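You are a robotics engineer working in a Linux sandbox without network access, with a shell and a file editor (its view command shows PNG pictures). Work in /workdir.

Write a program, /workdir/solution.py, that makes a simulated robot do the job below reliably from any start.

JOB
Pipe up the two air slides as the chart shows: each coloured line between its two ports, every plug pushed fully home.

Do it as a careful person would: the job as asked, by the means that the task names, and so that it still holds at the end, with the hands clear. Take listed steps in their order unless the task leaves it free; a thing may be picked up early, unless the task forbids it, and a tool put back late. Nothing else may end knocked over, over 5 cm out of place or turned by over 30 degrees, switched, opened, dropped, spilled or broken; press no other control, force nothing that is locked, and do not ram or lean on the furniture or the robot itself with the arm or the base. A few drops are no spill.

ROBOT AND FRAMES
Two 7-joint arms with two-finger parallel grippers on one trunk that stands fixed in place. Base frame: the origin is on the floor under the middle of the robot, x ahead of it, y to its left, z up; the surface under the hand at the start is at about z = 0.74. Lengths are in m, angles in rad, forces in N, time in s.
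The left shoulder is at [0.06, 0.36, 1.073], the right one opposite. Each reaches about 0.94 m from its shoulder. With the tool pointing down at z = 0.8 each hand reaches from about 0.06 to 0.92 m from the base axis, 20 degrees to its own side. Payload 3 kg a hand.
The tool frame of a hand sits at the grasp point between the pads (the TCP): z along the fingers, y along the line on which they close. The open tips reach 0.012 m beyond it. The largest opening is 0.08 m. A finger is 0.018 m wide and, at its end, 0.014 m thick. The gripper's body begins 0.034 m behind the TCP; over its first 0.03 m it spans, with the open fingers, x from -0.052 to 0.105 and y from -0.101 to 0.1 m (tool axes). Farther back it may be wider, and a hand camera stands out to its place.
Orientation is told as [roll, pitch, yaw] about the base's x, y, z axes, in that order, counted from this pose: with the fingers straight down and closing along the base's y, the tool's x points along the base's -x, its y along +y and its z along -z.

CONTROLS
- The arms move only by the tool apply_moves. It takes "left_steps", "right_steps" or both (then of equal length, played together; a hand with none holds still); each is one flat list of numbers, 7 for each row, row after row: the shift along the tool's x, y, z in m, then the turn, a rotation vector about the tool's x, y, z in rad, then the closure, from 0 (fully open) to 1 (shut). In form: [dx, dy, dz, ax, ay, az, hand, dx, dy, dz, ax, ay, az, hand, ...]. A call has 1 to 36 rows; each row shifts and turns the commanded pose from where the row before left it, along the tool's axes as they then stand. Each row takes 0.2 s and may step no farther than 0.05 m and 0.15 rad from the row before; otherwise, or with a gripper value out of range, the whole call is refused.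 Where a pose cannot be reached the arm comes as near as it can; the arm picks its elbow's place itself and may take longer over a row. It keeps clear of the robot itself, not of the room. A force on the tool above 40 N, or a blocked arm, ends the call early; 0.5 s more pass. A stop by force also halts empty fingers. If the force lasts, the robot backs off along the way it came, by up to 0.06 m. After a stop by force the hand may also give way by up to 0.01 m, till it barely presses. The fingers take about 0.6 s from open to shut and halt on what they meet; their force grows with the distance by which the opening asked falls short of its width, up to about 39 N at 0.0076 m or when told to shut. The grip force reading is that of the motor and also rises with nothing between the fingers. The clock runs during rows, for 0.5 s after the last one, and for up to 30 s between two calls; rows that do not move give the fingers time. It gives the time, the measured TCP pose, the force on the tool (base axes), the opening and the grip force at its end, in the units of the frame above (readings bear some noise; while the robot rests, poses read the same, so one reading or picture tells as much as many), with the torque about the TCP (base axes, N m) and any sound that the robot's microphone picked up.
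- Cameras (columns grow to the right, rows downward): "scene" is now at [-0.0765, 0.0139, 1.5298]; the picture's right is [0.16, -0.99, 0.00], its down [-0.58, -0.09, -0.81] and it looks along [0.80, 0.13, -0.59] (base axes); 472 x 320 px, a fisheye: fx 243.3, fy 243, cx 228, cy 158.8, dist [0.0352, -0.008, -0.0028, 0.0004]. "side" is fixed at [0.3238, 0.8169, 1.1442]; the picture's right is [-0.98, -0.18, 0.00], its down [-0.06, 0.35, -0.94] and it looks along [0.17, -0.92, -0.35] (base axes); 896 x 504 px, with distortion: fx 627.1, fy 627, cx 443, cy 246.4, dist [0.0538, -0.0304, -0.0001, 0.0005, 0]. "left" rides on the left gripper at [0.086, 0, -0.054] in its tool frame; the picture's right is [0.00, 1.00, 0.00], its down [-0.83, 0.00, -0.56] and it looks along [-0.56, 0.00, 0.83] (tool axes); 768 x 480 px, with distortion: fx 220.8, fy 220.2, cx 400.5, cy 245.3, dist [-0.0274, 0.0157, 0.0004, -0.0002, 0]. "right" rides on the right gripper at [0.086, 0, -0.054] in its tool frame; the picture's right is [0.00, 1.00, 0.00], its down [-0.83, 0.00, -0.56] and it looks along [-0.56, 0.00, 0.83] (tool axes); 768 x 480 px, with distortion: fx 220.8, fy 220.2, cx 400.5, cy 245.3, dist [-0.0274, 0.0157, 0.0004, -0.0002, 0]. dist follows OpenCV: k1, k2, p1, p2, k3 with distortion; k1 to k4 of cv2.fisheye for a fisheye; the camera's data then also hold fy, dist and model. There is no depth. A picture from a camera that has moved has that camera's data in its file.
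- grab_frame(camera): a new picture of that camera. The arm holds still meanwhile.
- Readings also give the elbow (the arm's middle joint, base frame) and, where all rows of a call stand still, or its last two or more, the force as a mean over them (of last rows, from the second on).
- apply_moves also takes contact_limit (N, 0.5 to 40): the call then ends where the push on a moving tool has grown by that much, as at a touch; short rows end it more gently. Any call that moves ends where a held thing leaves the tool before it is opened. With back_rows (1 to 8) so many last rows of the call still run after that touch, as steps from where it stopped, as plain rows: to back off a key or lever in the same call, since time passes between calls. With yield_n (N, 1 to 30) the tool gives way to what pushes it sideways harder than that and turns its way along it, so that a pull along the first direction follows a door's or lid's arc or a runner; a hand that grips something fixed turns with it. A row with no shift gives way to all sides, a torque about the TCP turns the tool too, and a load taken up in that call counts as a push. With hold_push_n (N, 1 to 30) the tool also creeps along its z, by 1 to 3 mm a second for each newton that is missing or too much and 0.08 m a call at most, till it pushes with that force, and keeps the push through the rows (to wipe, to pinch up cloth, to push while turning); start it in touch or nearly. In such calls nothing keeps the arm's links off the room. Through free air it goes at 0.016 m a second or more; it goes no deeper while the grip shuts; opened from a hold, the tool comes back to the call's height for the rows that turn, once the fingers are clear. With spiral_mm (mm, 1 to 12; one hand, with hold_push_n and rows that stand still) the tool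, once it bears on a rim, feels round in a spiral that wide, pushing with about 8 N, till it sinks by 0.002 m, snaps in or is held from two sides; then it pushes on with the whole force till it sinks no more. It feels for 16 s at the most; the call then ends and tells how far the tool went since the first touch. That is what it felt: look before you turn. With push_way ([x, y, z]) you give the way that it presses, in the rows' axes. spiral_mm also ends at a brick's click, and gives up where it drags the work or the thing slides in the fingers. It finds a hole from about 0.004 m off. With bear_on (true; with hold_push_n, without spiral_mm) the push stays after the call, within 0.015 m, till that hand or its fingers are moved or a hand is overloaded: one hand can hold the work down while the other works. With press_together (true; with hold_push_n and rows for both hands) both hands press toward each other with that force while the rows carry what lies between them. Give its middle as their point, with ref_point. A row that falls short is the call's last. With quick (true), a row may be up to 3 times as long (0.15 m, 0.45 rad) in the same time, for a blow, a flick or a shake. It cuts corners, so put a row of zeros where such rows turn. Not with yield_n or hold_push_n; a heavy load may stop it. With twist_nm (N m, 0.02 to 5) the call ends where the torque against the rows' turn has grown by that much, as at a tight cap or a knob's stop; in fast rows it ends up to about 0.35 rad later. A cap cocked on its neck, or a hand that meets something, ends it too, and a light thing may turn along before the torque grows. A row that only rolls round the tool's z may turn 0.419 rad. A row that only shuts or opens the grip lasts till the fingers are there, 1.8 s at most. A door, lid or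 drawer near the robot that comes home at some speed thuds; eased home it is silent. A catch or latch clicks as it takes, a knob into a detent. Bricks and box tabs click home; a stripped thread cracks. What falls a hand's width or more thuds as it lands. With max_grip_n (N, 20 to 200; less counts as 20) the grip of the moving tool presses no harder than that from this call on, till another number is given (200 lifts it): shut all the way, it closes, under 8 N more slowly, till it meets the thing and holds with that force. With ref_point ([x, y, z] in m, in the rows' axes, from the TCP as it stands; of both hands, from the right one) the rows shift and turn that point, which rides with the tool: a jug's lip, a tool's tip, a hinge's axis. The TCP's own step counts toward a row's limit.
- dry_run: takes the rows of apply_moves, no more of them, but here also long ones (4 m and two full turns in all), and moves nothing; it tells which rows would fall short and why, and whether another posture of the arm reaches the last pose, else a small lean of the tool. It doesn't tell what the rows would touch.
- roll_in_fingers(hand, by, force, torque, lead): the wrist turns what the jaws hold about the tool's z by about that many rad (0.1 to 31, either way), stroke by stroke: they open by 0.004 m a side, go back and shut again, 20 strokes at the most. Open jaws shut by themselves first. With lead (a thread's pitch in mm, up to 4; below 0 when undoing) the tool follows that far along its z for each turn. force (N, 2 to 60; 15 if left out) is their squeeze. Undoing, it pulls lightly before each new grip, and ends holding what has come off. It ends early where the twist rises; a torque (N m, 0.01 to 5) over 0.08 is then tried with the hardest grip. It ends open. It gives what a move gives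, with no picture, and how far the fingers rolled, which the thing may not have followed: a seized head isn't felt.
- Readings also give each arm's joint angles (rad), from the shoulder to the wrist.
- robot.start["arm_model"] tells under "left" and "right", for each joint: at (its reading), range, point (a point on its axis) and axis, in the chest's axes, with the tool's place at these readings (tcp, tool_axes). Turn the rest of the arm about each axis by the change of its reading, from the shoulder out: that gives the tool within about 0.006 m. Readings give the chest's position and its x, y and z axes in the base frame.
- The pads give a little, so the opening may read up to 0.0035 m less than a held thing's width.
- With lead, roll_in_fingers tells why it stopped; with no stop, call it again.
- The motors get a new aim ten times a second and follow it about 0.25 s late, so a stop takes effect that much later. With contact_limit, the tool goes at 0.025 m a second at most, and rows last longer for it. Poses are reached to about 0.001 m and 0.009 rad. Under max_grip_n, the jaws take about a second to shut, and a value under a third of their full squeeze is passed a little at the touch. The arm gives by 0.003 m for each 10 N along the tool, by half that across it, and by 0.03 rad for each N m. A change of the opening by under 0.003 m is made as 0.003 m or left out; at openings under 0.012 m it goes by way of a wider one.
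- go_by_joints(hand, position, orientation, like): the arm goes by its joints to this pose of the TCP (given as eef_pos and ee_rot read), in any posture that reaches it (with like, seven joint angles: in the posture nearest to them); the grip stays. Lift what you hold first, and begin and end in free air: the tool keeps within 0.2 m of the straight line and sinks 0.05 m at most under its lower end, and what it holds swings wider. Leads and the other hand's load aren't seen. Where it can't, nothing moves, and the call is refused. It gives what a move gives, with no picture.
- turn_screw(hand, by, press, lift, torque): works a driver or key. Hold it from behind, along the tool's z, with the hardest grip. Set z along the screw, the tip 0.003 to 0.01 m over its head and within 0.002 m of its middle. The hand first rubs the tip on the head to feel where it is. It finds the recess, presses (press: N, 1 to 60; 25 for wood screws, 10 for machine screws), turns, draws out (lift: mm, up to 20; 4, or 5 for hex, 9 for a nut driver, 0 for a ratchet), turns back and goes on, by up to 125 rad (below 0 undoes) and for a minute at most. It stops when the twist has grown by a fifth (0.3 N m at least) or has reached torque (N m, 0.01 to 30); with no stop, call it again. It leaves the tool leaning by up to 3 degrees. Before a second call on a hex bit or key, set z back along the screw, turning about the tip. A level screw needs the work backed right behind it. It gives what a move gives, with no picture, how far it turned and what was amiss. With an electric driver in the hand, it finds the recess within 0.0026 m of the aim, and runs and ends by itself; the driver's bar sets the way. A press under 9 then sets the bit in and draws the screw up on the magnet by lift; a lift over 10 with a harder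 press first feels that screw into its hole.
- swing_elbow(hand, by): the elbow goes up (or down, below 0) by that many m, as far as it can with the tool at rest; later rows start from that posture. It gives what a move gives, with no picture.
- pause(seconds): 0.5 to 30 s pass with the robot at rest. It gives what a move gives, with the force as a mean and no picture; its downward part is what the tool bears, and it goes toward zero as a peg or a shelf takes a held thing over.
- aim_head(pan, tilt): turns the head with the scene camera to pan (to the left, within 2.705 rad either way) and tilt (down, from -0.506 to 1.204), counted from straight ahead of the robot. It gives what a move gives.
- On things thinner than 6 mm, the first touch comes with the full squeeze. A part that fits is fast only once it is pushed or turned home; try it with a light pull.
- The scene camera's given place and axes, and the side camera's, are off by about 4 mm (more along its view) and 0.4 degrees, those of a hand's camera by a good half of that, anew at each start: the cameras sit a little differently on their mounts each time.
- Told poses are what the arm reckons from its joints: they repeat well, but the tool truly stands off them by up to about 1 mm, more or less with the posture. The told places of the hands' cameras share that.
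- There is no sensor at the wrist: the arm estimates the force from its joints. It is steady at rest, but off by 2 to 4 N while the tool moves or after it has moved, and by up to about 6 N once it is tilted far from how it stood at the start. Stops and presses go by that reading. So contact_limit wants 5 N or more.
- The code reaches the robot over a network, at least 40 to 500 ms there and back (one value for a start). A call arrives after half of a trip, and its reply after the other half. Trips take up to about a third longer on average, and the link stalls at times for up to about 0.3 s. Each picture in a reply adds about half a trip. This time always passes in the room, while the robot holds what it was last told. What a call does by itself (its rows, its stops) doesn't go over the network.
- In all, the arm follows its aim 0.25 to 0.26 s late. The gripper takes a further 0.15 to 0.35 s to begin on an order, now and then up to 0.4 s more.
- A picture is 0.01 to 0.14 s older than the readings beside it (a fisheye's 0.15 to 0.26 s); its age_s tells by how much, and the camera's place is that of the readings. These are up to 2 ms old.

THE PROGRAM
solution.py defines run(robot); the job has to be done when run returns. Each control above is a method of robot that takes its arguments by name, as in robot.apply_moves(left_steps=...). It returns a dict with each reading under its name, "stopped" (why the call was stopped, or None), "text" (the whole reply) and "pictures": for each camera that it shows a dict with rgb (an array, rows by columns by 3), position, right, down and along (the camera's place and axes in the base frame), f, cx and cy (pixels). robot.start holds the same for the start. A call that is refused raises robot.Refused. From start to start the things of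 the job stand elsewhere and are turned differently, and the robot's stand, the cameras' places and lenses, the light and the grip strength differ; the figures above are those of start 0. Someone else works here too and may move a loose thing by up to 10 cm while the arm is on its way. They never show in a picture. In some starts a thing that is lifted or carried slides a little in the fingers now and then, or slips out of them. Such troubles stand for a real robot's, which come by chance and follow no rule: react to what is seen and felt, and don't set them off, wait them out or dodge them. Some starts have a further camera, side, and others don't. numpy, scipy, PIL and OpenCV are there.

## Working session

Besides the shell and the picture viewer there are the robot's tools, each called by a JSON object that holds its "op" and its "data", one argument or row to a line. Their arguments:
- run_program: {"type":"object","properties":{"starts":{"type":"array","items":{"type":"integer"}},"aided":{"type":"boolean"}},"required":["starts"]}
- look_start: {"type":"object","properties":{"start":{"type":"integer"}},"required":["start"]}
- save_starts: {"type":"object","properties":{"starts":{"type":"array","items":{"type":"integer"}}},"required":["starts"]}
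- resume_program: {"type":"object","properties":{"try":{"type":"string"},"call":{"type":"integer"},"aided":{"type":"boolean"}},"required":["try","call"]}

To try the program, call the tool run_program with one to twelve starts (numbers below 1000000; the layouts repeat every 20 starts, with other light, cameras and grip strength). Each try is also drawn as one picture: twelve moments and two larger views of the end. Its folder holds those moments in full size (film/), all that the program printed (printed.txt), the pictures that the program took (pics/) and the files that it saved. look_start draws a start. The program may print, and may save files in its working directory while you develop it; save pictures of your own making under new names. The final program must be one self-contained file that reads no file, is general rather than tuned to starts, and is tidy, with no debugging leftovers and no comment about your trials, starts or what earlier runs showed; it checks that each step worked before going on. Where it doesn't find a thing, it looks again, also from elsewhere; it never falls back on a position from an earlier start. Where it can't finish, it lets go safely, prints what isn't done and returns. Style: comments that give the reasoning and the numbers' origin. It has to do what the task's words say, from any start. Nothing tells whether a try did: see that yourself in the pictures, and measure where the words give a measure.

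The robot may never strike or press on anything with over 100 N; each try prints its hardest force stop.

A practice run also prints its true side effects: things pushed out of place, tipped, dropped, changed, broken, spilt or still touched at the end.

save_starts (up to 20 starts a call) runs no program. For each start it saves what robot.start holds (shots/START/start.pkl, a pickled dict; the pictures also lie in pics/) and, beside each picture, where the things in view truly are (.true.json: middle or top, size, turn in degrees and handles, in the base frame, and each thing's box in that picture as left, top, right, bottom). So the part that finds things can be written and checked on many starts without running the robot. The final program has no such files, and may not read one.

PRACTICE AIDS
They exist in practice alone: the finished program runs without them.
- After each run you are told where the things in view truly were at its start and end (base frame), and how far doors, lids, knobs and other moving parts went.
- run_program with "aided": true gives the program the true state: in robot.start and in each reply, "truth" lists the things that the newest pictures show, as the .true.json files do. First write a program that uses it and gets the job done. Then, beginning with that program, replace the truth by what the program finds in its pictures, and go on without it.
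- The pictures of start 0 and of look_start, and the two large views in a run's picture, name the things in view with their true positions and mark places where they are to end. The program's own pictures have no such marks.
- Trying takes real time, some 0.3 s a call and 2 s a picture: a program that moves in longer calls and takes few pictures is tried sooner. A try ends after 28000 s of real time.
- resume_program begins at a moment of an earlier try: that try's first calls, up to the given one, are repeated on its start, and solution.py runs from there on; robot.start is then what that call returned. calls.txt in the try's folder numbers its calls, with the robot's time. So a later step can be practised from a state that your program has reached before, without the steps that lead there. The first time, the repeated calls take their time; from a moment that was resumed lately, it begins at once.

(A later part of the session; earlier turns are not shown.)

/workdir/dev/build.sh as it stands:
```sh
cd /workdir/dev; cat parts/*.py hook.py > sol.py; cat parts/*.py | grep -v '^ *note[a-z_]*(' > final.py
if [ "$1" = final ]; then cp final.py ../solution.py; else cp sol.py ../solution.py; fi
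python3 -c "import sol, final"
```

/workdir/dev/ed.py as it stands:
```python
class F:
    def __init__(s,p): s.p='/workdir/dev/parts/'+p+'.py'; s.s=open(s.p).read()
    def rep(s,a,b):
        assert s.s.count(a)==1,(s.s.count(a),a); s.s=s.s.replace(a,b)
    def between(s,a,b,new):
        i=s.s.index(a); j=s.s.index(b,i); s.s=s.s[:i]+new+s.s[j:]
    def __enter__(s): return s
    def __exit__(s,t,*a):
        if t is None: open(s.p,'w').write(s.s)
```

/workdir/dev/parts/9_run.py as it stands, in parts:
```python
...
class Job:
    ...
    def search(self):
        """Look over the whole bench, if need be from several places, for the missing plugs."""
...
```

{"op": "run_program", "data": {
  "starts": [402,403,406,407,410,411,413,414,417,433,434,453]
}}

```text
start 402: the program ran to its end; ended at 895 s after 537 calls; force stops 0; side effects: none; picture: runs/023_start402/film.png
truly, at the start (base frame, m): yellow air line middle [0.541, 0.383, 0.743]; yellow plug middle [0.667, 0.41, 0.748], turned -97.0 degrees; yellow plug middle [0.657, 0.327, 0.748], turned -97.0 degrees; red air line middle [0.563, 0.206, 0.743]; red plug middle [0.682, 0.255, 0.748], turned -86.0 degrees; red plug middle [0.687, 0.172, 0.748], turned -86.0 degrees; green air line middle [0.546, 0.107, 0.743]; green plug middle [0.672, 0.132, 0.748], turned -98.0 degrees; green plug middle [0.66, 0.049, 0.748], turned -98.0 degrees; blue air line middle [0.51, 0.013, 0.743]; blue plug middle [0.637, -0.008, 0.748], turned -118.0 degrees; blue plug middle [0.597, -0.082, 0.748], turned -118.0 degrees; black air line middle [0.526, -0.139, 0.743]; black plug middle [0.651, -0.167, 0.748], turned -122.0 degrees; black plug middle [0.607, -0.239, 0.748], turned -122.0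 degrees
truly, at the end (base frame, m): yellow air line middle [0.648, 0.254, 0.765]; yellow plug middle [0.76, 0.353, 0.786], turned -90.0 degrees; yellow plug middle [0.76, 0.155, 0.786], turned -90.0 degrees; red air line middle [0.642, 0.243, 0.761]; red plug middle [0.76, 0.297, 0.786], turned -90.0 degrees; red plug middle [0.76, 0.205, 0.786], turned -90.0 degrees; green air line middle [0.68, -0.063, 0.774]; green plug middle [0.76, 0.105, 0.786], turned -90.0 degrees; green plug middle [0.761, -0.233, 0.786], turned -90.0 degrees; blue air line middle [0.642, -0.042, 0.761]; blue plug middle [0.76, 0.005, 0.786], turned -90.0 degrees; blue plug middle [0.761, -0.085, 0.786], turned -90.0 degrees; black air line middle [0.653, -0.061, 0.765]; black plug middle [0.76, 0.055, 0.786], turned -90.0 degrees; black plug middle [0.761, -0.177, 0.786], turned -90.0 degrees
All ten plugs are home.
cpu 40 fails 0

start 403: the program ran to its end; ended at 621 s after 455 calls; force stops 0; side effects: none; picture: runs/023_start403/film.png
truly, at the start (base frame, m): yellow air line middle [0.391, 0.235, 0.744]; yellow plug middle [0.5, 0.298, 0.748], turned -81.0 degrees; yellow plug middle [0.521, 0.216, 0.748], turned -81.0 degrees; red air line middle [0.402, 0.222, 0.743]; red plug middle [0.535, 0.256, 0.748], turned -95.0 degrees; red plug middle [0.511, 0.17, 0.748], turned -87.0 degrees; green air line middle [0.457, 0.037, 0.744]; green plug middle [0.57, 0.094, 0.748], turned -79.0 degrees; green plug middle [0.585, 0.012, 0.748], turned -79.0 degrees; blue air line middle [0.334, 0.026, 0.742]; blue plug middle [0.456, 0.068, 0.748], turned -90.0 degrees; blue plug middle [0.457, -0.016, 0.748], turned -90.0 degrees; black air line middle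 [0.386, -0.164, 0.743]; black plug middle [0.513, -0.143, 0.748], turned -100.0 degrees; black plug middle [0.499, -0.225, 0.748], turned -100.0 degrees
truly, at the end (base frame, m): yellow air line middle [0.498, 0.256, 0.766]; yellow plug middle [0.61, 0.353, 0.786], turned -90.0 degrees; yellow plug middle [0.61, 0.155, 0.786], turned -90.0 degrees; red air line middle [0.492, 0.243, 0.762]; red plug middle [0.61, 0.297, 0.786], turned -90.0 degrees; red plug middle [0.61, 0.205, 0.786], turned -90.0 degrees; green air line middle [0.531, -0.064, 0.772]; green plug middle [0.61, 0.105, 0.786], turned -90.0 degrees; green plug middle [0.611, -0.233, 0.786], turned -90.0 degrees; blue air line middle [0.493, -0.051, 0.762]; blue plug middle [0.61, 0.005, 0.786], turned -90.0 degrees; blue plug middle [0.61, -0.085, 0.786], turned -90.0 degrees; black air line middle [0.503, -0.06, 0.763]; black plug middle [0.61, 0.055, 0.786], turned -90.0 degrees; black plug middle [0.61, -0.177, 0.786], turned -90.0 degrees
All ten plugs are home.
cpu 26 fails 0

start 406: the program ran to its end; ended at 1116 s after 701 calls; force stops 0; side effects: none; picture: runs/023_start406/film.png
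truly, at the start (base frame, m): yellow air line middle [0.53, 0.244, 0.743]; yellow plug middle [0.656, 0.271, 0.748], turned -97.0 degrees; yellow plug middle [0.646, 0.187, 0.748], turned -97.0 degrees; red air line middle [0.483, -0.015, 0.744]; red plug middle [0.605, -0.002, 0.748], turned -96.0 degrees; red plug middle [0.596, -0.085, 0.748], turned -96.0 degrees; green air line middle [0.564, -0.063, 0.743]; green plug middle [0.678, 0.003, 0.748], turned -83.0 degrees; green plug middle [0.689, -0.08, 0.748], turned -83.0 degrees; blue air line middle [0.422, -0.16, 0.742]; blue plug middle [0.526, -0.084, 0.748], turned -73.0 degrees; blue plug middle [0.551, -0.164, 0.748], turned -73.0 degrees; black air line middle [0.511, -0.341, 0.743]; black plug middle [0.64, -0.333, 0.748], turned -106.0 degrees; black plug middle [0.617, -0.414, 0.748], turned -106.0 degrees; piping chart middle [0.949, 0.003, 0.873], turned -84.0 degrees
truly, at the end (base frame, m): yellow air line middle [0.599, 0.106, 0.763]; yellow plug middle [0.71, 0.203, 0.786], turned -90.0 degrees; yellow plug middle [0.71, 0.005, 0.786], turned -90.0 degrees; red air line middle [0.593, 0.119, 0.766]; red plug middle [0.71, 0.147, 0.786], turned -90.0 degrees; red plug middle [0.71, 0.055, 0.786], turned -91.0 degrees; green air line middle [0.63, -0.216, 0.773]; green plug middle [0.71, -0.045, 0.786], turned -90.0 degrees; green plug middle [0.711, -0.383, 0.786], turned -90.0 degrees; blue air line middle [0.592, -0.186, 0.761]; blue plug middle [0.711, -0.145, 0.786], turned -90.0 degrees; blue plug middle [0.711, -0.235, 0.786], turned -90.0 degrees; black air line middle [0.603, -0.213, 0.766]; black plug middle [0.711, -0.095, 0.786], turned -90.0 degrees; black plug middle [0.711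, -0.327, 0.786], turned -90.0 degrees
Trying again: the plug slipped out of the fingers.
Trying again: the plug could not be brought home.
All ten plugs are home.
cpu 59 fails 3

start 407: the program ran to its end; ended at 1004 s after 520 calls; force stops 0; side effects: none; picture: runs/023_start407/film.png
truly, at the start (base frame, m): yellow air line middle [0.338, 0.441, 0.743]; yellow plug middle [0.466, 0.429, 0.748], turned -114.0 degrees; yellow plug middle [0.432, 0.353, 0.748], turned -114.0 degrees; red air line middle [0.401, 0.296, 0.743]; red plug middle [0.518, 0.362, 0.748], turned -89.0 degrees; red plug middle [0.52, 0.278, 0.748], turned -89.0 degrees; green air line middle [0.378, 0.105, 0.743]; green plug middle [0.48, 0.186, 0.748], turned -70.0 degrees; green plug middle [0.506, 0.106, 0.748], turned -76.0 degrees; blue air line middle [0.323, -0.029, 0.743]; blue plug middle [0.452, 0.002, 0.748], turned -90.0 degrees; blue plug middle [0.438, -0.077, 0.748], turned -99.0 degrees; black air line middle [0.365, -0.201, 0.743]; black plug middle [0.484, -0.151, 0.748], turned -86.0 degrees; black plug middle [0.489, -0.234, 0.748], turned -86.0 degrees; piping chart middle [0.813, 0.079, 0.873], turned -84.0 degrees
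truly, at the end (base frame, m): yellow air line middle [0.448, 0.303, 0.766]; yellow plug middle [0.56, 0.403, 0.786], turned -90.0 degrees; yellow plug middle [0.56, 0.205, 0.786], turned -90.0 degrees; red air line middle [0.443, 0.287, 0.762]; red plug middle [0.56, 0.347, 0.786], turned -90.0 degrees; red plug middle [0.56, 0.255, 0.786], turned -90.0 degrees; green air line middle [0.48, -0.013, 0.774]; green plug middle [0.56, 0.155, 0.786], turned -90.0 degrees; green plug middle [0.561, -0.183, 0.786], turned -90.0 degrees; blue air line middle [0.442, 0.009, 0.761]; blue plug middle [0.56, 0.055, 0.786], turned -90.0 degrees; blue plug middle [0.56, -0.035, 0.786], turned -90.0 degrees; black air line middle [0.453, -0.011, 0.765]; black plug middle [0.56, 0.105, 0.786], turned -90.0 degrees; black plug middle [0.561, -0.127, 0.786], turned -90.0 degrees; fittings tub middle [0.895, -0.42, 0.785], turned -105.0 degrees
All ten plugs are home.
cpu 31 fails 0

start 410: the program ran to its end; ended at 1011 s after 568 calls; force stops 0; side effects: none; picture: runs/023_start410/film.png
truly, at the start (base frame, m): yellow air line middle [0.441, 0.255, 0.743]; yellow plug middle [0.57, 0.253, 0.748], turned -110.0 degrees; yellow plug middle [0.542, 0.174, 0.748], turned -110.0 degrees; red air line middle [0.553, 0.173, 0.743]; red plug middle [0.683, 0.217, 0.748], turned -105.0 degrees; red plug middle [0.662, 0.136, 0.748], turned -105.0 degrees; green air line middle [0.509, 0.053, 0.744]; green plug middle [0.636, 0.055, 0.748], turned -106.0 degrees; green plug middle [0.613, -0.026, 0.748], turned -106.0 degrees; blue air line middle [0.547, -0.036, 0.743]; blue plug middle [0.668, -0.014, 0.748], turned -104.0 degrees; blue plug middle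 [0.665, -0.1, 0.748], turned -100.0 degrees; black air line middle [0.412, -0.253, 0.741]; black plug middle [0.527, -0.194, 0.748], turned -82.0 degrees; black plug middle [0.539, -0.277, 0.748], turned -82.0 degrees; piping chart middle [0.963, 0.104, 0.873], turned -97.0 degrees
truly, at the end (base frame, m): yellow air line middle [0.599, 0.209, 0.763]; yellow plug middle [0.71, 0.303, 0.786], turned -90.0 degrees; yellow plug middle [0.71, 0.105, 0.786], turned -90.0 degrees; red air line middle [0.599, 0.169, 0.762]; red plug middle [0.71, 0.247, 0.786], turned -90.0 degrees; red plug middle [0.71, 0.155, 0.786], turned -90.0 degrees; green air line middle [0.631, -0.11, 0.773]; green plug middle [0.71, 0.055, 0.786], turned -90.0 degrees; green plug middle [0.71, -0.283, 0.786], turned -91.0 degrees; blue air line middle [0.592, -0.096, 0.76]; blue plug middle [0.71, -0.045, 0.786], turned -90.0 degrees; blue plug middle [0.71, -0.135, 0.786], turned -90.0 degrees; black air line middle [0.603, -0.107, 0.765]; black plug middle [0.71, 0.005, 0.786], turned -89.0 degrees; black plug middle [0.71, -0.227, 0.786], turned -90.0 degrees
All ten plugs are home.
cpu 42 fails 1

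start 411: the program ran to its end; ended at 944 s after 624 calls; force stops 0; side effects: none; picture: runs/023_start411/film.png
truly, at the start (base frame, m): yellow air line middle [0.452, 0.215, 0.743]; yellow plug middle [0.579, 0.202, 0.748], turned -115.0 degrees; yellow plug middle [0.545, 0.125, 0.748], turned -115.0 degrees; red air line middle [0.518, 0.127, 0.743]; red plug middle [0.65, 0.168, 0.748], turned -111.0 degrees; red plug middle [0.62, 0.089, 0.748], turned -111.0 degrees; green air line middle [0.499, -0.04, 0.744]; green plug middle [0.609, 0.028, 0.748], turned -78.0 degrees; green plug middle [0.625, -0.054, 0.748], turned -78.0 degrees; blue air line middle [0.547, -0.108, 0.743]; blue plug middle [0.676, -0.102, 0.748], turned -106.0 degrees; blue plug middle [0.652, -0.183, 0.748], turned -106.0 degrees; black air line middle [0.546, -0.275, 0.743]; black plug middle [0.671, -0.304, 0.748], turned -122.0 degrees; black plug middle [0.626, -0.376, 0.748], turned -122.0 degrees
truly, at the end (base frame, m): yellow air line middle [0.598, 0.155, 0.763]; yellow plug middle [0.71, 0.253, 0.786], turned -90.0 degrees; yellow plug middle [0.71, 0.055, 0.786], turned -90.0 degrees; red air line middle [0.603, 0.112, 0.762]; red plug middle [0.71, 0.197, 0.786], turned -90.0 degrees; red plug middle [0.71, 0.105, 0.786], turned -90.0 degrees; green air line middle [0.631, -0.164, 0.775]; green plug middle [0.71, 0.005, 0.786], turned -90.0 degrees; green plug middle [0.711, -0.333, 0.786], turned -90.0 degrees; blue air line middle [0.592, -0.141, 0.761]; blue plug middle [0.71, -0.095, 0.786], turned -90.0 degrees; blue plug middle [0.711, -0.185, 0.786], turned -90.0 degrees; black air line middle [0.603, -0.162, 0.765]; black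 plug middle [0.71, -0.045, 0.786], turned -90.0 degrees; black plug middle [0.711, -0.277, 0.786], turned -90.0 degrees
All ten plugs are home.
cpu 53 fails 0

start 413: the program ran to its end; ended at 1320 s after 753 calls; force stops 0; side effects: none; picture: runs/023_start413/film.png
truly, at the start (base frame, m): yellow air line middle [0.509, 0.318, 0.743]; yellow plug middle [0.636, 0.342, 0.748], turned -98.0 degrees; yellow plug middle [0.624, 0.259, 0.748], turned -98.0 degrees; red air line middle [0.496, 0.119, 0.743]; red plug middle [0.605, 0.188, 0.748], turned -77.0 degrees; red plug middle [0.624, 0.106, 0.748], turned -77.0 degrees; green air line middle [0.483, -0.017, 0.743]; green plug middle [0.597, 0.043, 0.748], turned -81.0 degrees; green plug middle [0.61, -0.04, 0.748], turned -81.0 degrees; blue air line middle [0.415, -0.068, 0.744]; blue plug middle [0.522, 0.002, 0.748], turned -76.0 degrees; blue plug middle [0.543, -0.079, 0.748], turned -76.0 degrees; black air line middle [0.406, -0.242, 0.743]; black plug middle [0.534, -0.232, 0.748], turned -104.0 degrees; black plug middle [0.514, -0.313, 0.748], turned -104.0 degrees
truly, at the end (base frame, m): yellow air line middle [0.548, 0.206, 0.765]; yellow plug middle [0.66, 0.303, 0.786], turned -90.0 degrees; yellow plug middle [0.66, 0.105, 0.786], turned -90.0 degrees; red air line middle [0.542, 0.202, 0.761]; red plug middle [0.66, 0.247, 0.786], turned -90.0 degrees; red plug middle [0.66, 0.155, 0.786], turned -90.0 degrees; green air line middle [0.585, -0.116, 0.772]; green plug middle [0.66, 0.055, 0.786], turned -90.0 degrees; green plug middle [0.661, -0.283, 0.786], turned -90.0 degrees; blue air line middle [0.545, -0.111, 0.763]; blue plug middle [0.66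, -0.045, 0.786], turned -90.0 degrees; blue plug middle [0.66, -0.135, 0.786], turned -90.0 degrees; black air line middle [0.563, -0.133, 0.762]; black plug middle [0.66, 0.005, 0.786], turned -90.0 degrees; black plug middle [0.661, -0.227, 0.786], turned -90.0 degrees
Trying again: the plug could not be brought home.
Trying again: the plug could not be brought home.
All ten plugs are home.
cpu 53 fails 5

start 414: the program ran to its end; ended at 1050 s after 651 calls; force stops 0; side effects: none; picture: runs/023_start414/film.png
truly, at the start (base frame, m): yellow air line middle [0.423, 0.375, 0.743]; yellow plug middle [0.552, 0.38, 0.748], turned -107.0 degrees; yellow plug middle [0.527, 0.299, 0.748], turned -107.0 degrees; red air line middle [0.387, 0.089, 0.744]; red plug middle [0.516, 0.103, 0.748], turned -104.0 degrees; red plug middle [0.495, 0.019, 0.748], turned -100.0 degrees; green air line middle [0.459, 0.002, 0.743]; green plug middle [0.579, 0.045, 0.748], turned -96.0 degrees; green plug middle [0.582, -0.039, 0.748], turned -89.0 degrees; blue air line middle [0.461, -0.028, 0.744]; blue plug middle [0.588, 0.003, 0.748], turned -96.0 degrees; blue plug middle [0.577, -0.081, 0.748], turned -97.0 degrees; black air line middle [0.439, -0.304, 0.743]; black plug middle [0.524, -0.208, 0.748], turned -60.0 degrees; black plug middle [0.565, -0.281, 0.748], turned -60.0 degrees
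truly, at the end (base frame, m): yellow air line middle [0.498, 0.205, 0.762]; yellow plug middle [0.61, 0.303, 0.786], turned -90.0 degrees; yellow plug middle [0.61, 0.105, 0.786], turned -90.0 degrees; red air line middle [0.491, 0.205, 0.763]; red plug middle [0.61, 0.247, 0.786], turned -90.0 degrees; red plug middle [0.61, 0.155, 0.786], turned -90.0 degrees; green air line middle [0.532, -0.116, 0.771]; green plug middle [0.61, 0.055, 0.786], turned -90.0 degrees; green plug middle [0.611, -0.283, 0.786], turned -90.0 degrees; blue air line middle [0.495, -0.102, 0.761]; blue plug middle [0.61, -0.045, 0.786], turned -90.0 degrees; blue plug middle [0.611, -0.135, 0.786], turned -90.0 degrees; black air line middle [0.503, -0.112, 0.763]; black plug middle [0.61, 0.005, 0.786], turned -90.0 degrees; black plug middle [0.611, -0.227, 0.786], turned -90.0 degrees
Trying again: the plug slipped out of the fingers.
All ten plugs are home.
cpu 50 fails 1

start 417: the program ran to its end; ended at 815 s after 551 calls; force stops 0; side effects: none; picture: runs/023_start417/film.png
truly, at the start (base frame, m): yellow air line middle [0.395, 0.423, 0.743]; yellow plug middle [0.521, 0.4, 0.748], turned -119.0 degrees; yellow plug middle [0.484, 0.333, 0.748], turned -116.0 degrees; red air line middle [0.446, 0.287, 0.743]; red plug middle [0.575, 0.273, 0.748], turned -115.0 degrees; red plug middle [0.539, 0.197, 0.748], turned -115.0 degrees; green air line middle [0.409, -0.011, 0.743]; green plug middle [0.488, 0.086, 0.748], turned -64.0 degrees; green plug middle [0.538, 0.016, 0.748], turned -61.0 degrees; blue air line middle [0.346, -0.04, 0.743]; blue plug middle [0.468, 0.005, 0.748], turned -89.0 degrees; blue plug middle [0.469, -0.079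, 0.748], turned -88.0 degrees; black air line middle [0.442, -0.13, 0.743]; black plug middle [0.563, -0.08, 0.748], turned -90.0 degrees; black plug middle [0.564, -0.164, 0.748], turned -90.0 degrees; piping chart middle [0.893, 0.085, 0.873], turned -95.0 degrees
truly, at the end (base frame, m): yellow air line middle [0.498, 0.254, 0.765]; yellow plug middle [0.61, 0.353, 0.786], turned -91.0 degrees; yellow plug middle [0.61, 0.155, 0.786], turned -90.0 degrees; red air line middle [0.492, 0.251, 0.762]; red plug middle [0.61, 0.297, 0.786], turned -90.0 degrees; red plug middle [0.61, 0.205, 0.786], turned -90.0 degrees; green air line middle [0.537, -0.07, 0.769]; green plug middle [0.61, 0.105, 0.786], turned -90.0 degrees; green plug middle [0.611, -0.233, 0.786], turned -90.0 degrees; blue air line middle [0.494, -0.052, 0.759]; blue plug middle [0.61, 0.005, 0.786], turned -90.0 degrees; blue plug middle [0.611, -0.085, 0.786], turned -90.0 degrees; black air line middle [0.503, -0.064, 0.765]; black plug middle [0.61, 0.055, 0.786], turned -90.0 degrees; black plug middle [0.611, -0.177, 0.786], turned -90.0 degrees
Trying again: the fingers shut on nothing.
All ten plugs are home.
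cpu 33 fails 1

start 433: the program ran to its end; ended at 1221 s after 752 calls; force stops 0; side effects: none; picture: runs/023_start433/film.png
truly, at the start (base frame, m): yellow air line middle [0.509, 0.318, 0.743]; yellow plug middle [0.636, 0.342, 0.748], turned -98.0 degrees; yellow plug middle [0.624, 0.259, 0.748], turned -98.0 degrees; red air line middle [0.496, 0.119, 0.743]; red plug middle [0.605, 0.187, 0.748], turned -77.0 degrees; red plug middle [0.624, 0.106, 0.748], turned -77.0 degrees; green air line middle [0.483, -0.018, 0.743]; green plug middle [0.597, 0.043, 0.748], turned -81.0 degrees; green plug middle [0.61, -0.04, 0.748], turned -81.0 degrees; blue air line middle [0.415, -0.068, 0.744]; blue plug middle [0.522, 0.002, 0.748], turned -76.0 degrees; blue plug middle [0.543, -0.079, 0.748], turned -76.0 degrees; black air line middle [0.406, -0.243, 0.743]; black plug middle [0.534, -0.232, 0.748], turned -104.0 degrees; black plug middle [0.514, -0.313, 0.748], turned -104.0 degrees
truly, at the end (base frame, m): yellow air line middle [0.548, 0.206, 0.764]; yellow plug middle [0.66, 0.303, 0.786], turned -90.0 degrees; yellow plug middle [0.66, 0.105, 0.786], turned -90.0 degrees; red air line middle [0.542, 0.192, 0.762]; red plug middle [0.66, 0.247, 0.786], turned -90.0 degrees; red plug middle [0.66, 0.155, 0.786], turned -90.0 degrees; green air line middle [0.586, -0.119, 0.769]; green plug middle [0.66, 0.055, 0.786], turned -90.0 degrees; green plug middle [0.66, -0.283, 0.786], turned -90.0 degrees; blue air line middle [0.545, -0.107, 0.76]; blue plug middle [0.66, -0.045, 0.786], turned -90.0 degrees; blue plug middle [0.66, -0.135, 0.786], turned -90.0 degrees; black air line middle [0.563, -0.088, 0.772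]; black plug middle [0.66, 0.005, 0.786], turned -90.0 degrees; black plug middle [0.66, -0.227, 0.786], turned -91.0 degrees
Trying again: the plug could not be brought home.
Trying again: the plug has been moved.
Trying again: the plug has been moved.
All ten plugs are home.
cpu 46 fails 7

start 434: the program ran to its end; ended at 1088 s after 687 calls; force stops 0; side effects: none; picture: runs/023_start434/film.png
truly, at the start (base frame, m): yellow air line middle [0.424, 0.375, 0.743]; yellow plug middle [0.552, 0.379, 0.748], turned -107.0 degrees; yellow plug middle [0.528, 0.299, 0.748], turned -107.0 degrees; red air line middle [0.387, 0.088, 0.744]; red plug middle [0.516, 0.103, 0.748], turned -104.0 degrees; red plug middle [0.495, 0.018, 0.748], turned -100.0 degrees; green air line middle [0.459, 0.002, 0.743]; green plug middle [0.579, 0.045, 0.748], turned -96.0 degrees; green plug middle [0.582, -0.039, 0.748], turned -89.0 degrees; blue air line middle [0.461, -0.028, 0.744]; blue plug middle [0.588, 0.002, 0.748], turned -96.0 degrees; blue plug middle [0.577, -0.081, 0.748], turned -97.0 degrees; black air line middle [0.439, -0.304, 0.743]; black plug middle [0.524, -0.208, 0.748], turned -61.0 degrees; black plug middle [0.565, -0.281, 0.748], turned -61.0 degrees; piping chart middle [0.86, 0.096, 0.873], turned -100.0 degrees
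truly, at the end (base frame, m): yellow air line middle [0.499, 0.205, 0.762]; yellow plug middle [0.61, 0.303, 0.786], turned -90.0 degrees; yellow plug middle [0.61, 0.105, 0.786], turned -90.0 degrees; red air line middle [0.492, 0.204, 0.762]; red plug middle [0.61, 0.247, 0.786], turned -90.0 degrees; red plug middle [0.61, 0.155, 0.786], turned -90.0 degrees; green air line middle [0.532, -0.116, 0.771]; green plug middle [0.61, 0.055, 0.786], turned -90.0 degrees; green plug middle [0.61, -0.283, 0.786], turned -90.0 degrees; blue air line middle [0.493, -0.082, 0.76]; blue plug middle [0.61, -0.045, 0.786], turned -90.0 degrees; blue plug middle [0.61, -0.135, 0.786], turned -90.0 degrees; black air line middle [0.503, -0.112, 0.764]; black plug middle [0.61, 0.005, 0.786], turned -90.0 degrees; black plug middle [0.61, -0.227, 0.786], turned -90.0 degrees
Trying again: the plug could not be brought home.
All ten plugs are home.
cpu 56 fails 2

start 453: the program ran to its end; ended at 1099 s after 720 calls; force stops 0; side effects: none; picture: runs/023_start453/film.png
truly, at the start (base frame, m): yellow air line middle [0.509, 0.318, 0.743]; yellow plug middle [0.636, 0.342, 0.748], turned -98.0 degrees; yellow plug middle [0.624, 0.259, 0.748], turned -98.0 degrees; red air line middle [0.496, 0.119, 0.743]; red plug middle [0.605, 0.187, 0.748], turned -77.0 degrees; red plug middle [0.624, 0.106, 0.748], turned -77.0 degrees; green air line middle [0.483, -0.018, 0.743]; green plug middle [0.597, 0.043, 0.748], turned -81.0 degrees; green plug middle [0.61, -0.04, 0.748], turned -81.0 degrees; blue air line middle [0.415, -0.068, 0.744]; blue plug middle [0.522, 0.002, 0.748], turned -76.0 degrees; blue plug middle [0.543, -0.079, 0.748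], turned -76.0 degrees; black air line middle [0.406, -0.243, 0.743]; black plug middle [0.534, -0.232, 0.748], turned -104.0 degrees; black plug middle [0.514, -0.313, 0.748], turned -104.0 degrees; piping chart middle [0.922, 0.121, 0.873], turned -93.0 degrees
truly, at the end (base frame, m): yellow air line middle [0.548, 0.205, 0.764]; yellow plug middle [0.66, 0.303, 0.786], turned -90.0 degrees; yellow plug middle [0.66, 0.105, 0.786], turned -90.0 degrees; red air line middle [0.542, 0.193, 0.762]; red plug middle [0.66, 0.247, 0.786], turned -90.0 degrees; red plug middle [0.66, 0.155, 0.786], turned -90.0 degrees; green air line middle [0.587, -0.118, 0.773]; green plug middle [0.66, 0.055, 0.786], turned -90.0 degrees; green plug middle [0.66, -0.283, 0.786], turned -91.0 degrees; blue air line middle [0.544, -0.109, 0.762]; blue plug middle [0.66, -0.045, 0.786], turned -90.0 degrees; blue plug middle [0.66, -0.135, 0.786], turned -90.0 degrees; black air line middle [0.561, -0.128, 0.762]; black plug middle [0.66, 0.005, 0.786], turned -90.0 degrees; black plug middle [0.66, -0.227, 0.786], turned -90.0 degrees
Trying again: the plug could not be brought home.
Trying again: the plug has been moved.
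All ten plugs are home.
cpu 48 fails 5
```

```bash
cd /workdir/dev; python3 brief.py 023; cat ../runs/023*/notes.txt | awk '$2=="creep"{print $4}' | sort -n | uniq -c | tr '\n' ';'; echo; grep -B2 "FAIL check" ../runs/023*/notes.txt | cut -c9-150; cat ../runs/023*/notes.txt | python3 -c "
import sys,re,numpy as np
d=[];p=[]
for l in sys.stdin:
    m=re.search(r'check(\d) q ([\d.]+) d \[\s*(-?[\d.]+)',l)
    if m: d.append([float(x) for x in m.groups()])
    if ' creep ' in l: p.append(np.abs(np.array(l[l.rindex('[')+1:l.rindex(']')].split(),float)).max())
d=np.array(d)
for k in range(10): x=d[d[:,0]==k]; print(k,x[:,1].min(),x[:,2].mean().round(2),x[:,2].std().round(2),x[:,2].min())
print('pose diff mm',np.sort(p)[-5:])"
```

```text
023_start402 894s  5> 2+ 8+ replan@147 5> 9> 7+ replan@244 9> 6+ 4+ 3+ 1+ 0 slid@429+ 5+ 9:0.5@482+
023_start403 621s  8+ 4+ 3+ 2:0.3@158+ 0+ 1+ 6> 7+ replan@326 5+ 9+ 6+
023_start406 1116s  5> 8+ replan@113 5> 7+ replan@183 3> replan@216 0+ 9+ replan@296 3> 1+ 3+ replan@395 6+ 2:0.4@446(dip0.11) slid@462+ replan@483 4 FAIL@500(the fingers) moved@513 4t:1.6@522 4t:1.6@531> 4+ 5 slid@604 FAIL@604(0.0534] None)> FAIL@607(brought home) 5t:1.1@625> 5 slid@663+
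023_start407 1003s  6+ replan@92 7+ 5> 9> 8+ 4+ replan@261 3:0.3@270+ 1+ 2+ 0+ 9:0.6@413 5+ 9:0.6@464+
023_start410 1010s  9:0.9@52 9:0.8@61> 7+ 6+ replan@151 8+ 0 slid@210+ 3> 2+ 1+ 4+ moved@359 5:0.6@368+ 9:0.4@405+ moved@442 3t:1.7@451> 3(dip0.14)+ FAIL@520(check 8)(dip-0.04)-
023_start411 943s  7+ 5> replan@109 6+ 8+ 9> 5:1.0@210 4+ replan@253 replan@263 9:0.6@272 5:0.9@281 2+ 0+ 5t:1.1@365 1+ 5:1.0@411 9:0.7@420 5t:1.1@429> 5+ 9:1.1@485 9t:1.1@494> 9:0.8@521 3(dip0.13)+ 9:0.7@569+
023_start413 1319s  5> 7+ 8+ 9> 3> 0+ 1+ 2+ 4+ 3:0.6@342 6:0.7@353 3:0.5@364(dip-0.06) slid@380 FAIL@380(0.0554] None)> FAIL@383(brought home) 6D:1.3@401 3:0.3@412+ 6:0.9@449 6t:1.3@458> replan@480 9:1.1@489 6t:1.5@498 6t:1.5@507> replan@530 6+ 5:0.4@572 FAIL@581(tool got)> FAIL@584(brought home) 5:0.7@601 5:0.6@610+ 9:1.3@652(dip-0.06) slid@669+ FAIL@689(check 7)(dip-0.05)-
023_start414 1050s  7> 9> 5> 8+ 3> 0 slid@217- slid@228+ 1+ 6 FAIL@289(the fingers) 3+ 4+ replan@374 5> 7+ 2(dip0.11)+ replan@484 9+ 6t:1.3@528 6t:1.3@539> 5+ 6+
023_start417 814s  8+ 5> 9> 7+ 2+ 6:1.1@211 3+ 1+ 0 slid@304- slid@315+ 6:1.2@333 6:1.2@342+ 4:0.6@378+ 9(dip0.08)> 5+ 9t:1.2@478 FAIL@484(on nothing) 9:0.6@498+
023_start433 1220s  5> 7+ 8+ 9> 3> 1+ 2+ 4+ 0+ 3+ 6t:1.2@380 6t:1.1@389> 6+ 5:0.3@445(dip-0.08) FAIL@454(tool got)> FAIL@457(brought home) replan@473 9:2.0@482 5:0.8@491 5:0.8@500+ 9t:1.7@543> give@556 moved@566 9:0.3@575 FAIL@580(been moved) give@583 9:0.6@596 FAIL@601(been moved) give@604 9:0.8@617+ FAIL@646(check 5) FAIL@650(check 7) FAIL@658(check 4)--(dip-0.05)-
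023_start434 1088s  7> 9> 5> 8+ 3> 0+ 1+ replan@269 5> 6+ 4+ 9> 5- FAIL@422(0.0557] None)> FAIL@425(brought home) replan@441 3+ 7+ 2t:1.3@526 2t:1.2@535> 2+ 5:0.4@594+ 9:0.4@632(dip-0.11) slid@649+
023_start453 1098s  5> 7+ 8+ 9> 3> 1+ 2+ 4+ 0+ 3:1.0@342 6:0.8@353 6:0.8@362+ replan@397 9(dip0.06)> 5:0.3@437(dip-0.07) FAIL@447(tool got)> FAIL@450(brought home) 3:0.9@467 5:0.8@476 3:1.0@485+ 5:0.8@521 9:1.5@534 5:0.8@545+ 9:1.4@583 FAIL@588(been moved) 9:1.2@602+ FAIL@635(check 7) FAIL@645(check 4)(dip-0.06)-(dip-0.06)-
      1 -0.3;     10 -0.2;     14 -0.1;     53 0.0;     50 0.1;     20 0.2;      4 0.3;      1 0.4;      2 0.6;      1 1.0;      2 1.1;      1 1.2;      1 1.7;
023_start410/notes.txt-[520]   check8 q 1.13 d [ 0.6  0.6 -1.4] [-0.03 -0.04 -0.03] tip [ 0.5 -0.1 -0.4] 
023_start410/notes.txt-[520] creep 8 0.6 [0.9031 1.2037 0.5946]
023_start410/notes.txt:[520] FAIL check 8

023_start413/notes.txt-[689]   check7 q 1.29 d [ 0.3 -0.2 -0.4] [ 0.   -0.06  0.01] tip [0.3 0.2 1.1] 
023_start413/notes.txt-[689] creep 7 1.1 [-0.3069 -0.2952  0.2999]
023_start413/notes.txt:[689] FAIL check 7

023_start433/notes.txt-[646]   check5 q 1.08 d [-1.  -0.5  0.7] [ 0.14 -0.04 -0.  ] tip [-1.  -0.5  1.8] 
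023_start433/notes.txt-[646] creep 5 1.7 [ 0.4948  0.4089 -0.7933]
023_start433/notes.txt:[646] FAIL check 5

023_start433/notes.txt-[650]   check7 q 1.26 d [-0.4 -0.3  0.2] [-0.01 -0.05  0.  ] tip [-0.4 -0.3  1.4] 
023_start433/notes.txt-[650] creep 7 1.1 [-0.4751 -0.5884 -0.5103]
023_start433/notes.txt:[650] FAIL check 7

023_start433/notes.txt-[658]   check4 q 1.27 d [-0.1 -0.4 -3.4] [-0.01 -0.02  0.  ] tip [-0.1 -0.4 -2.8] 
023_start433/notes.txt-[658] creep 4 1.2 [-2.1961 -0.9926 -0.2939]
023_start433/notes.txt:[658] FAIL check 4

023_start453/notes.txt-[635]   check7 q 1.26 d [ 0.2 -0.5  0.1] [-0.05 -0.03  0.01] tip [ 0.1 -0.2  1. ] 
023_start453/notes.txt-[635] creep 7 1.0 [-0.5986  0.3109 -0.4954]
023_start453/notes.txt:[635] FAIL check 7

023_start453/notes.txt-[645]   check4 q 1.11 d [ 1.4 -0.2  0.6] [ 0.02 -0.07  0.03] tip [1.3 0.4 2.4] 
023_start453/notes.txt-[645] creep 4 0.6 [-0.4857  0.0753  0.4969]
023_start453/notes.txt:[645] FAIL check 4
0 1.12 0.74 0.26 0.3
1 1.27 1.04 0.27 0.6
2 1.22 1.09 0.38 -0.0
3 1.12 0.75 0.28 0.2
4 1.06 1.29 0.5 -0.1
5 0.68 0.95 0.59 -1.0
6 1.01 1.1 0.42 0.0
7 1.17 0.87 0.49 -0.4
8 0.97 1.06 0.35 0.5
9 1.14 1.32 0.37 0.6
pose diff mm [2.2912 3.2858 3.4042 3.4484 3.6937]
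```

```bash
cd /workdir/dev; python3 - <<'E'
from ed import F
with F('1_head') as f:
    f.rep('''uncovered, measured in the fingers, pushed home and tried with a light pull.
''','''uncovered, measured in the fingers, pushed home and tried with a light pull.  At the end
each is looked at again, and pushed back if it has crept out.
''')
E
sh build.sh final; python3 lint.py; cmp final.py ../solution.py && echo same; cp final.py final_024.py; rm -rf parts_024; cp -r parts parts_024; grep -n -i "note\|truth\|pickle\|open(\|debug\|trial\|start [0-9]\|TODO" ../solution.py; sed -n '/def look_at_port/,/# --- One plug/p' ../solution.py; md5sum ../solution.py
```

```text
unused {'run', '_', '__init__'}
undefined set()
long [] lines 1643
same
    def look_at_port(self, arm, port):
        self.use(arm)
        return arm.look_down(-0.06, PORTS[port, 1])

    def check_ports(self):
        """Look at every plug that was pushed home; those in doubt count as loose in their ports.

        A plug holds by friction, so a tug on its tube may draw it part of the way out unheard.
        """
        for arm in sorted(self.arms, key=lambda arm: arm is not self.arm):
            arm.heard_pop = False
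            ports = [port for port, view in self.portraits.items() if view.arm is arm]
            for port in sorted(ports, key=lambda port: PORTS[port, 1] * arm.side):
                view = self.look_at_port(arm, port)
                plug = fit_plug([view], self.home[port], (0.003, 0.001, 0.001, 0.15, 0.02, 0.02))
                # From above a plug seems about 1 mm deeper than it is.
                proud, seen = plug.position[0] < HOME[port, 0] - 0.0001, plug.quality > 0.55
                crept = creep(self.portraits[port], view, port) > 0.00045
                if crept or ((proud or not seen) and port not in self.felt):
                    self.loose[plug.colour].append(plug if seen else self.home[port])
                    del self.home[port], self.portraits[port]

    # --- One plug ----------------------------------------------------------------------
072b362c330e853c5e9081e35620565e  ../solution.py
```

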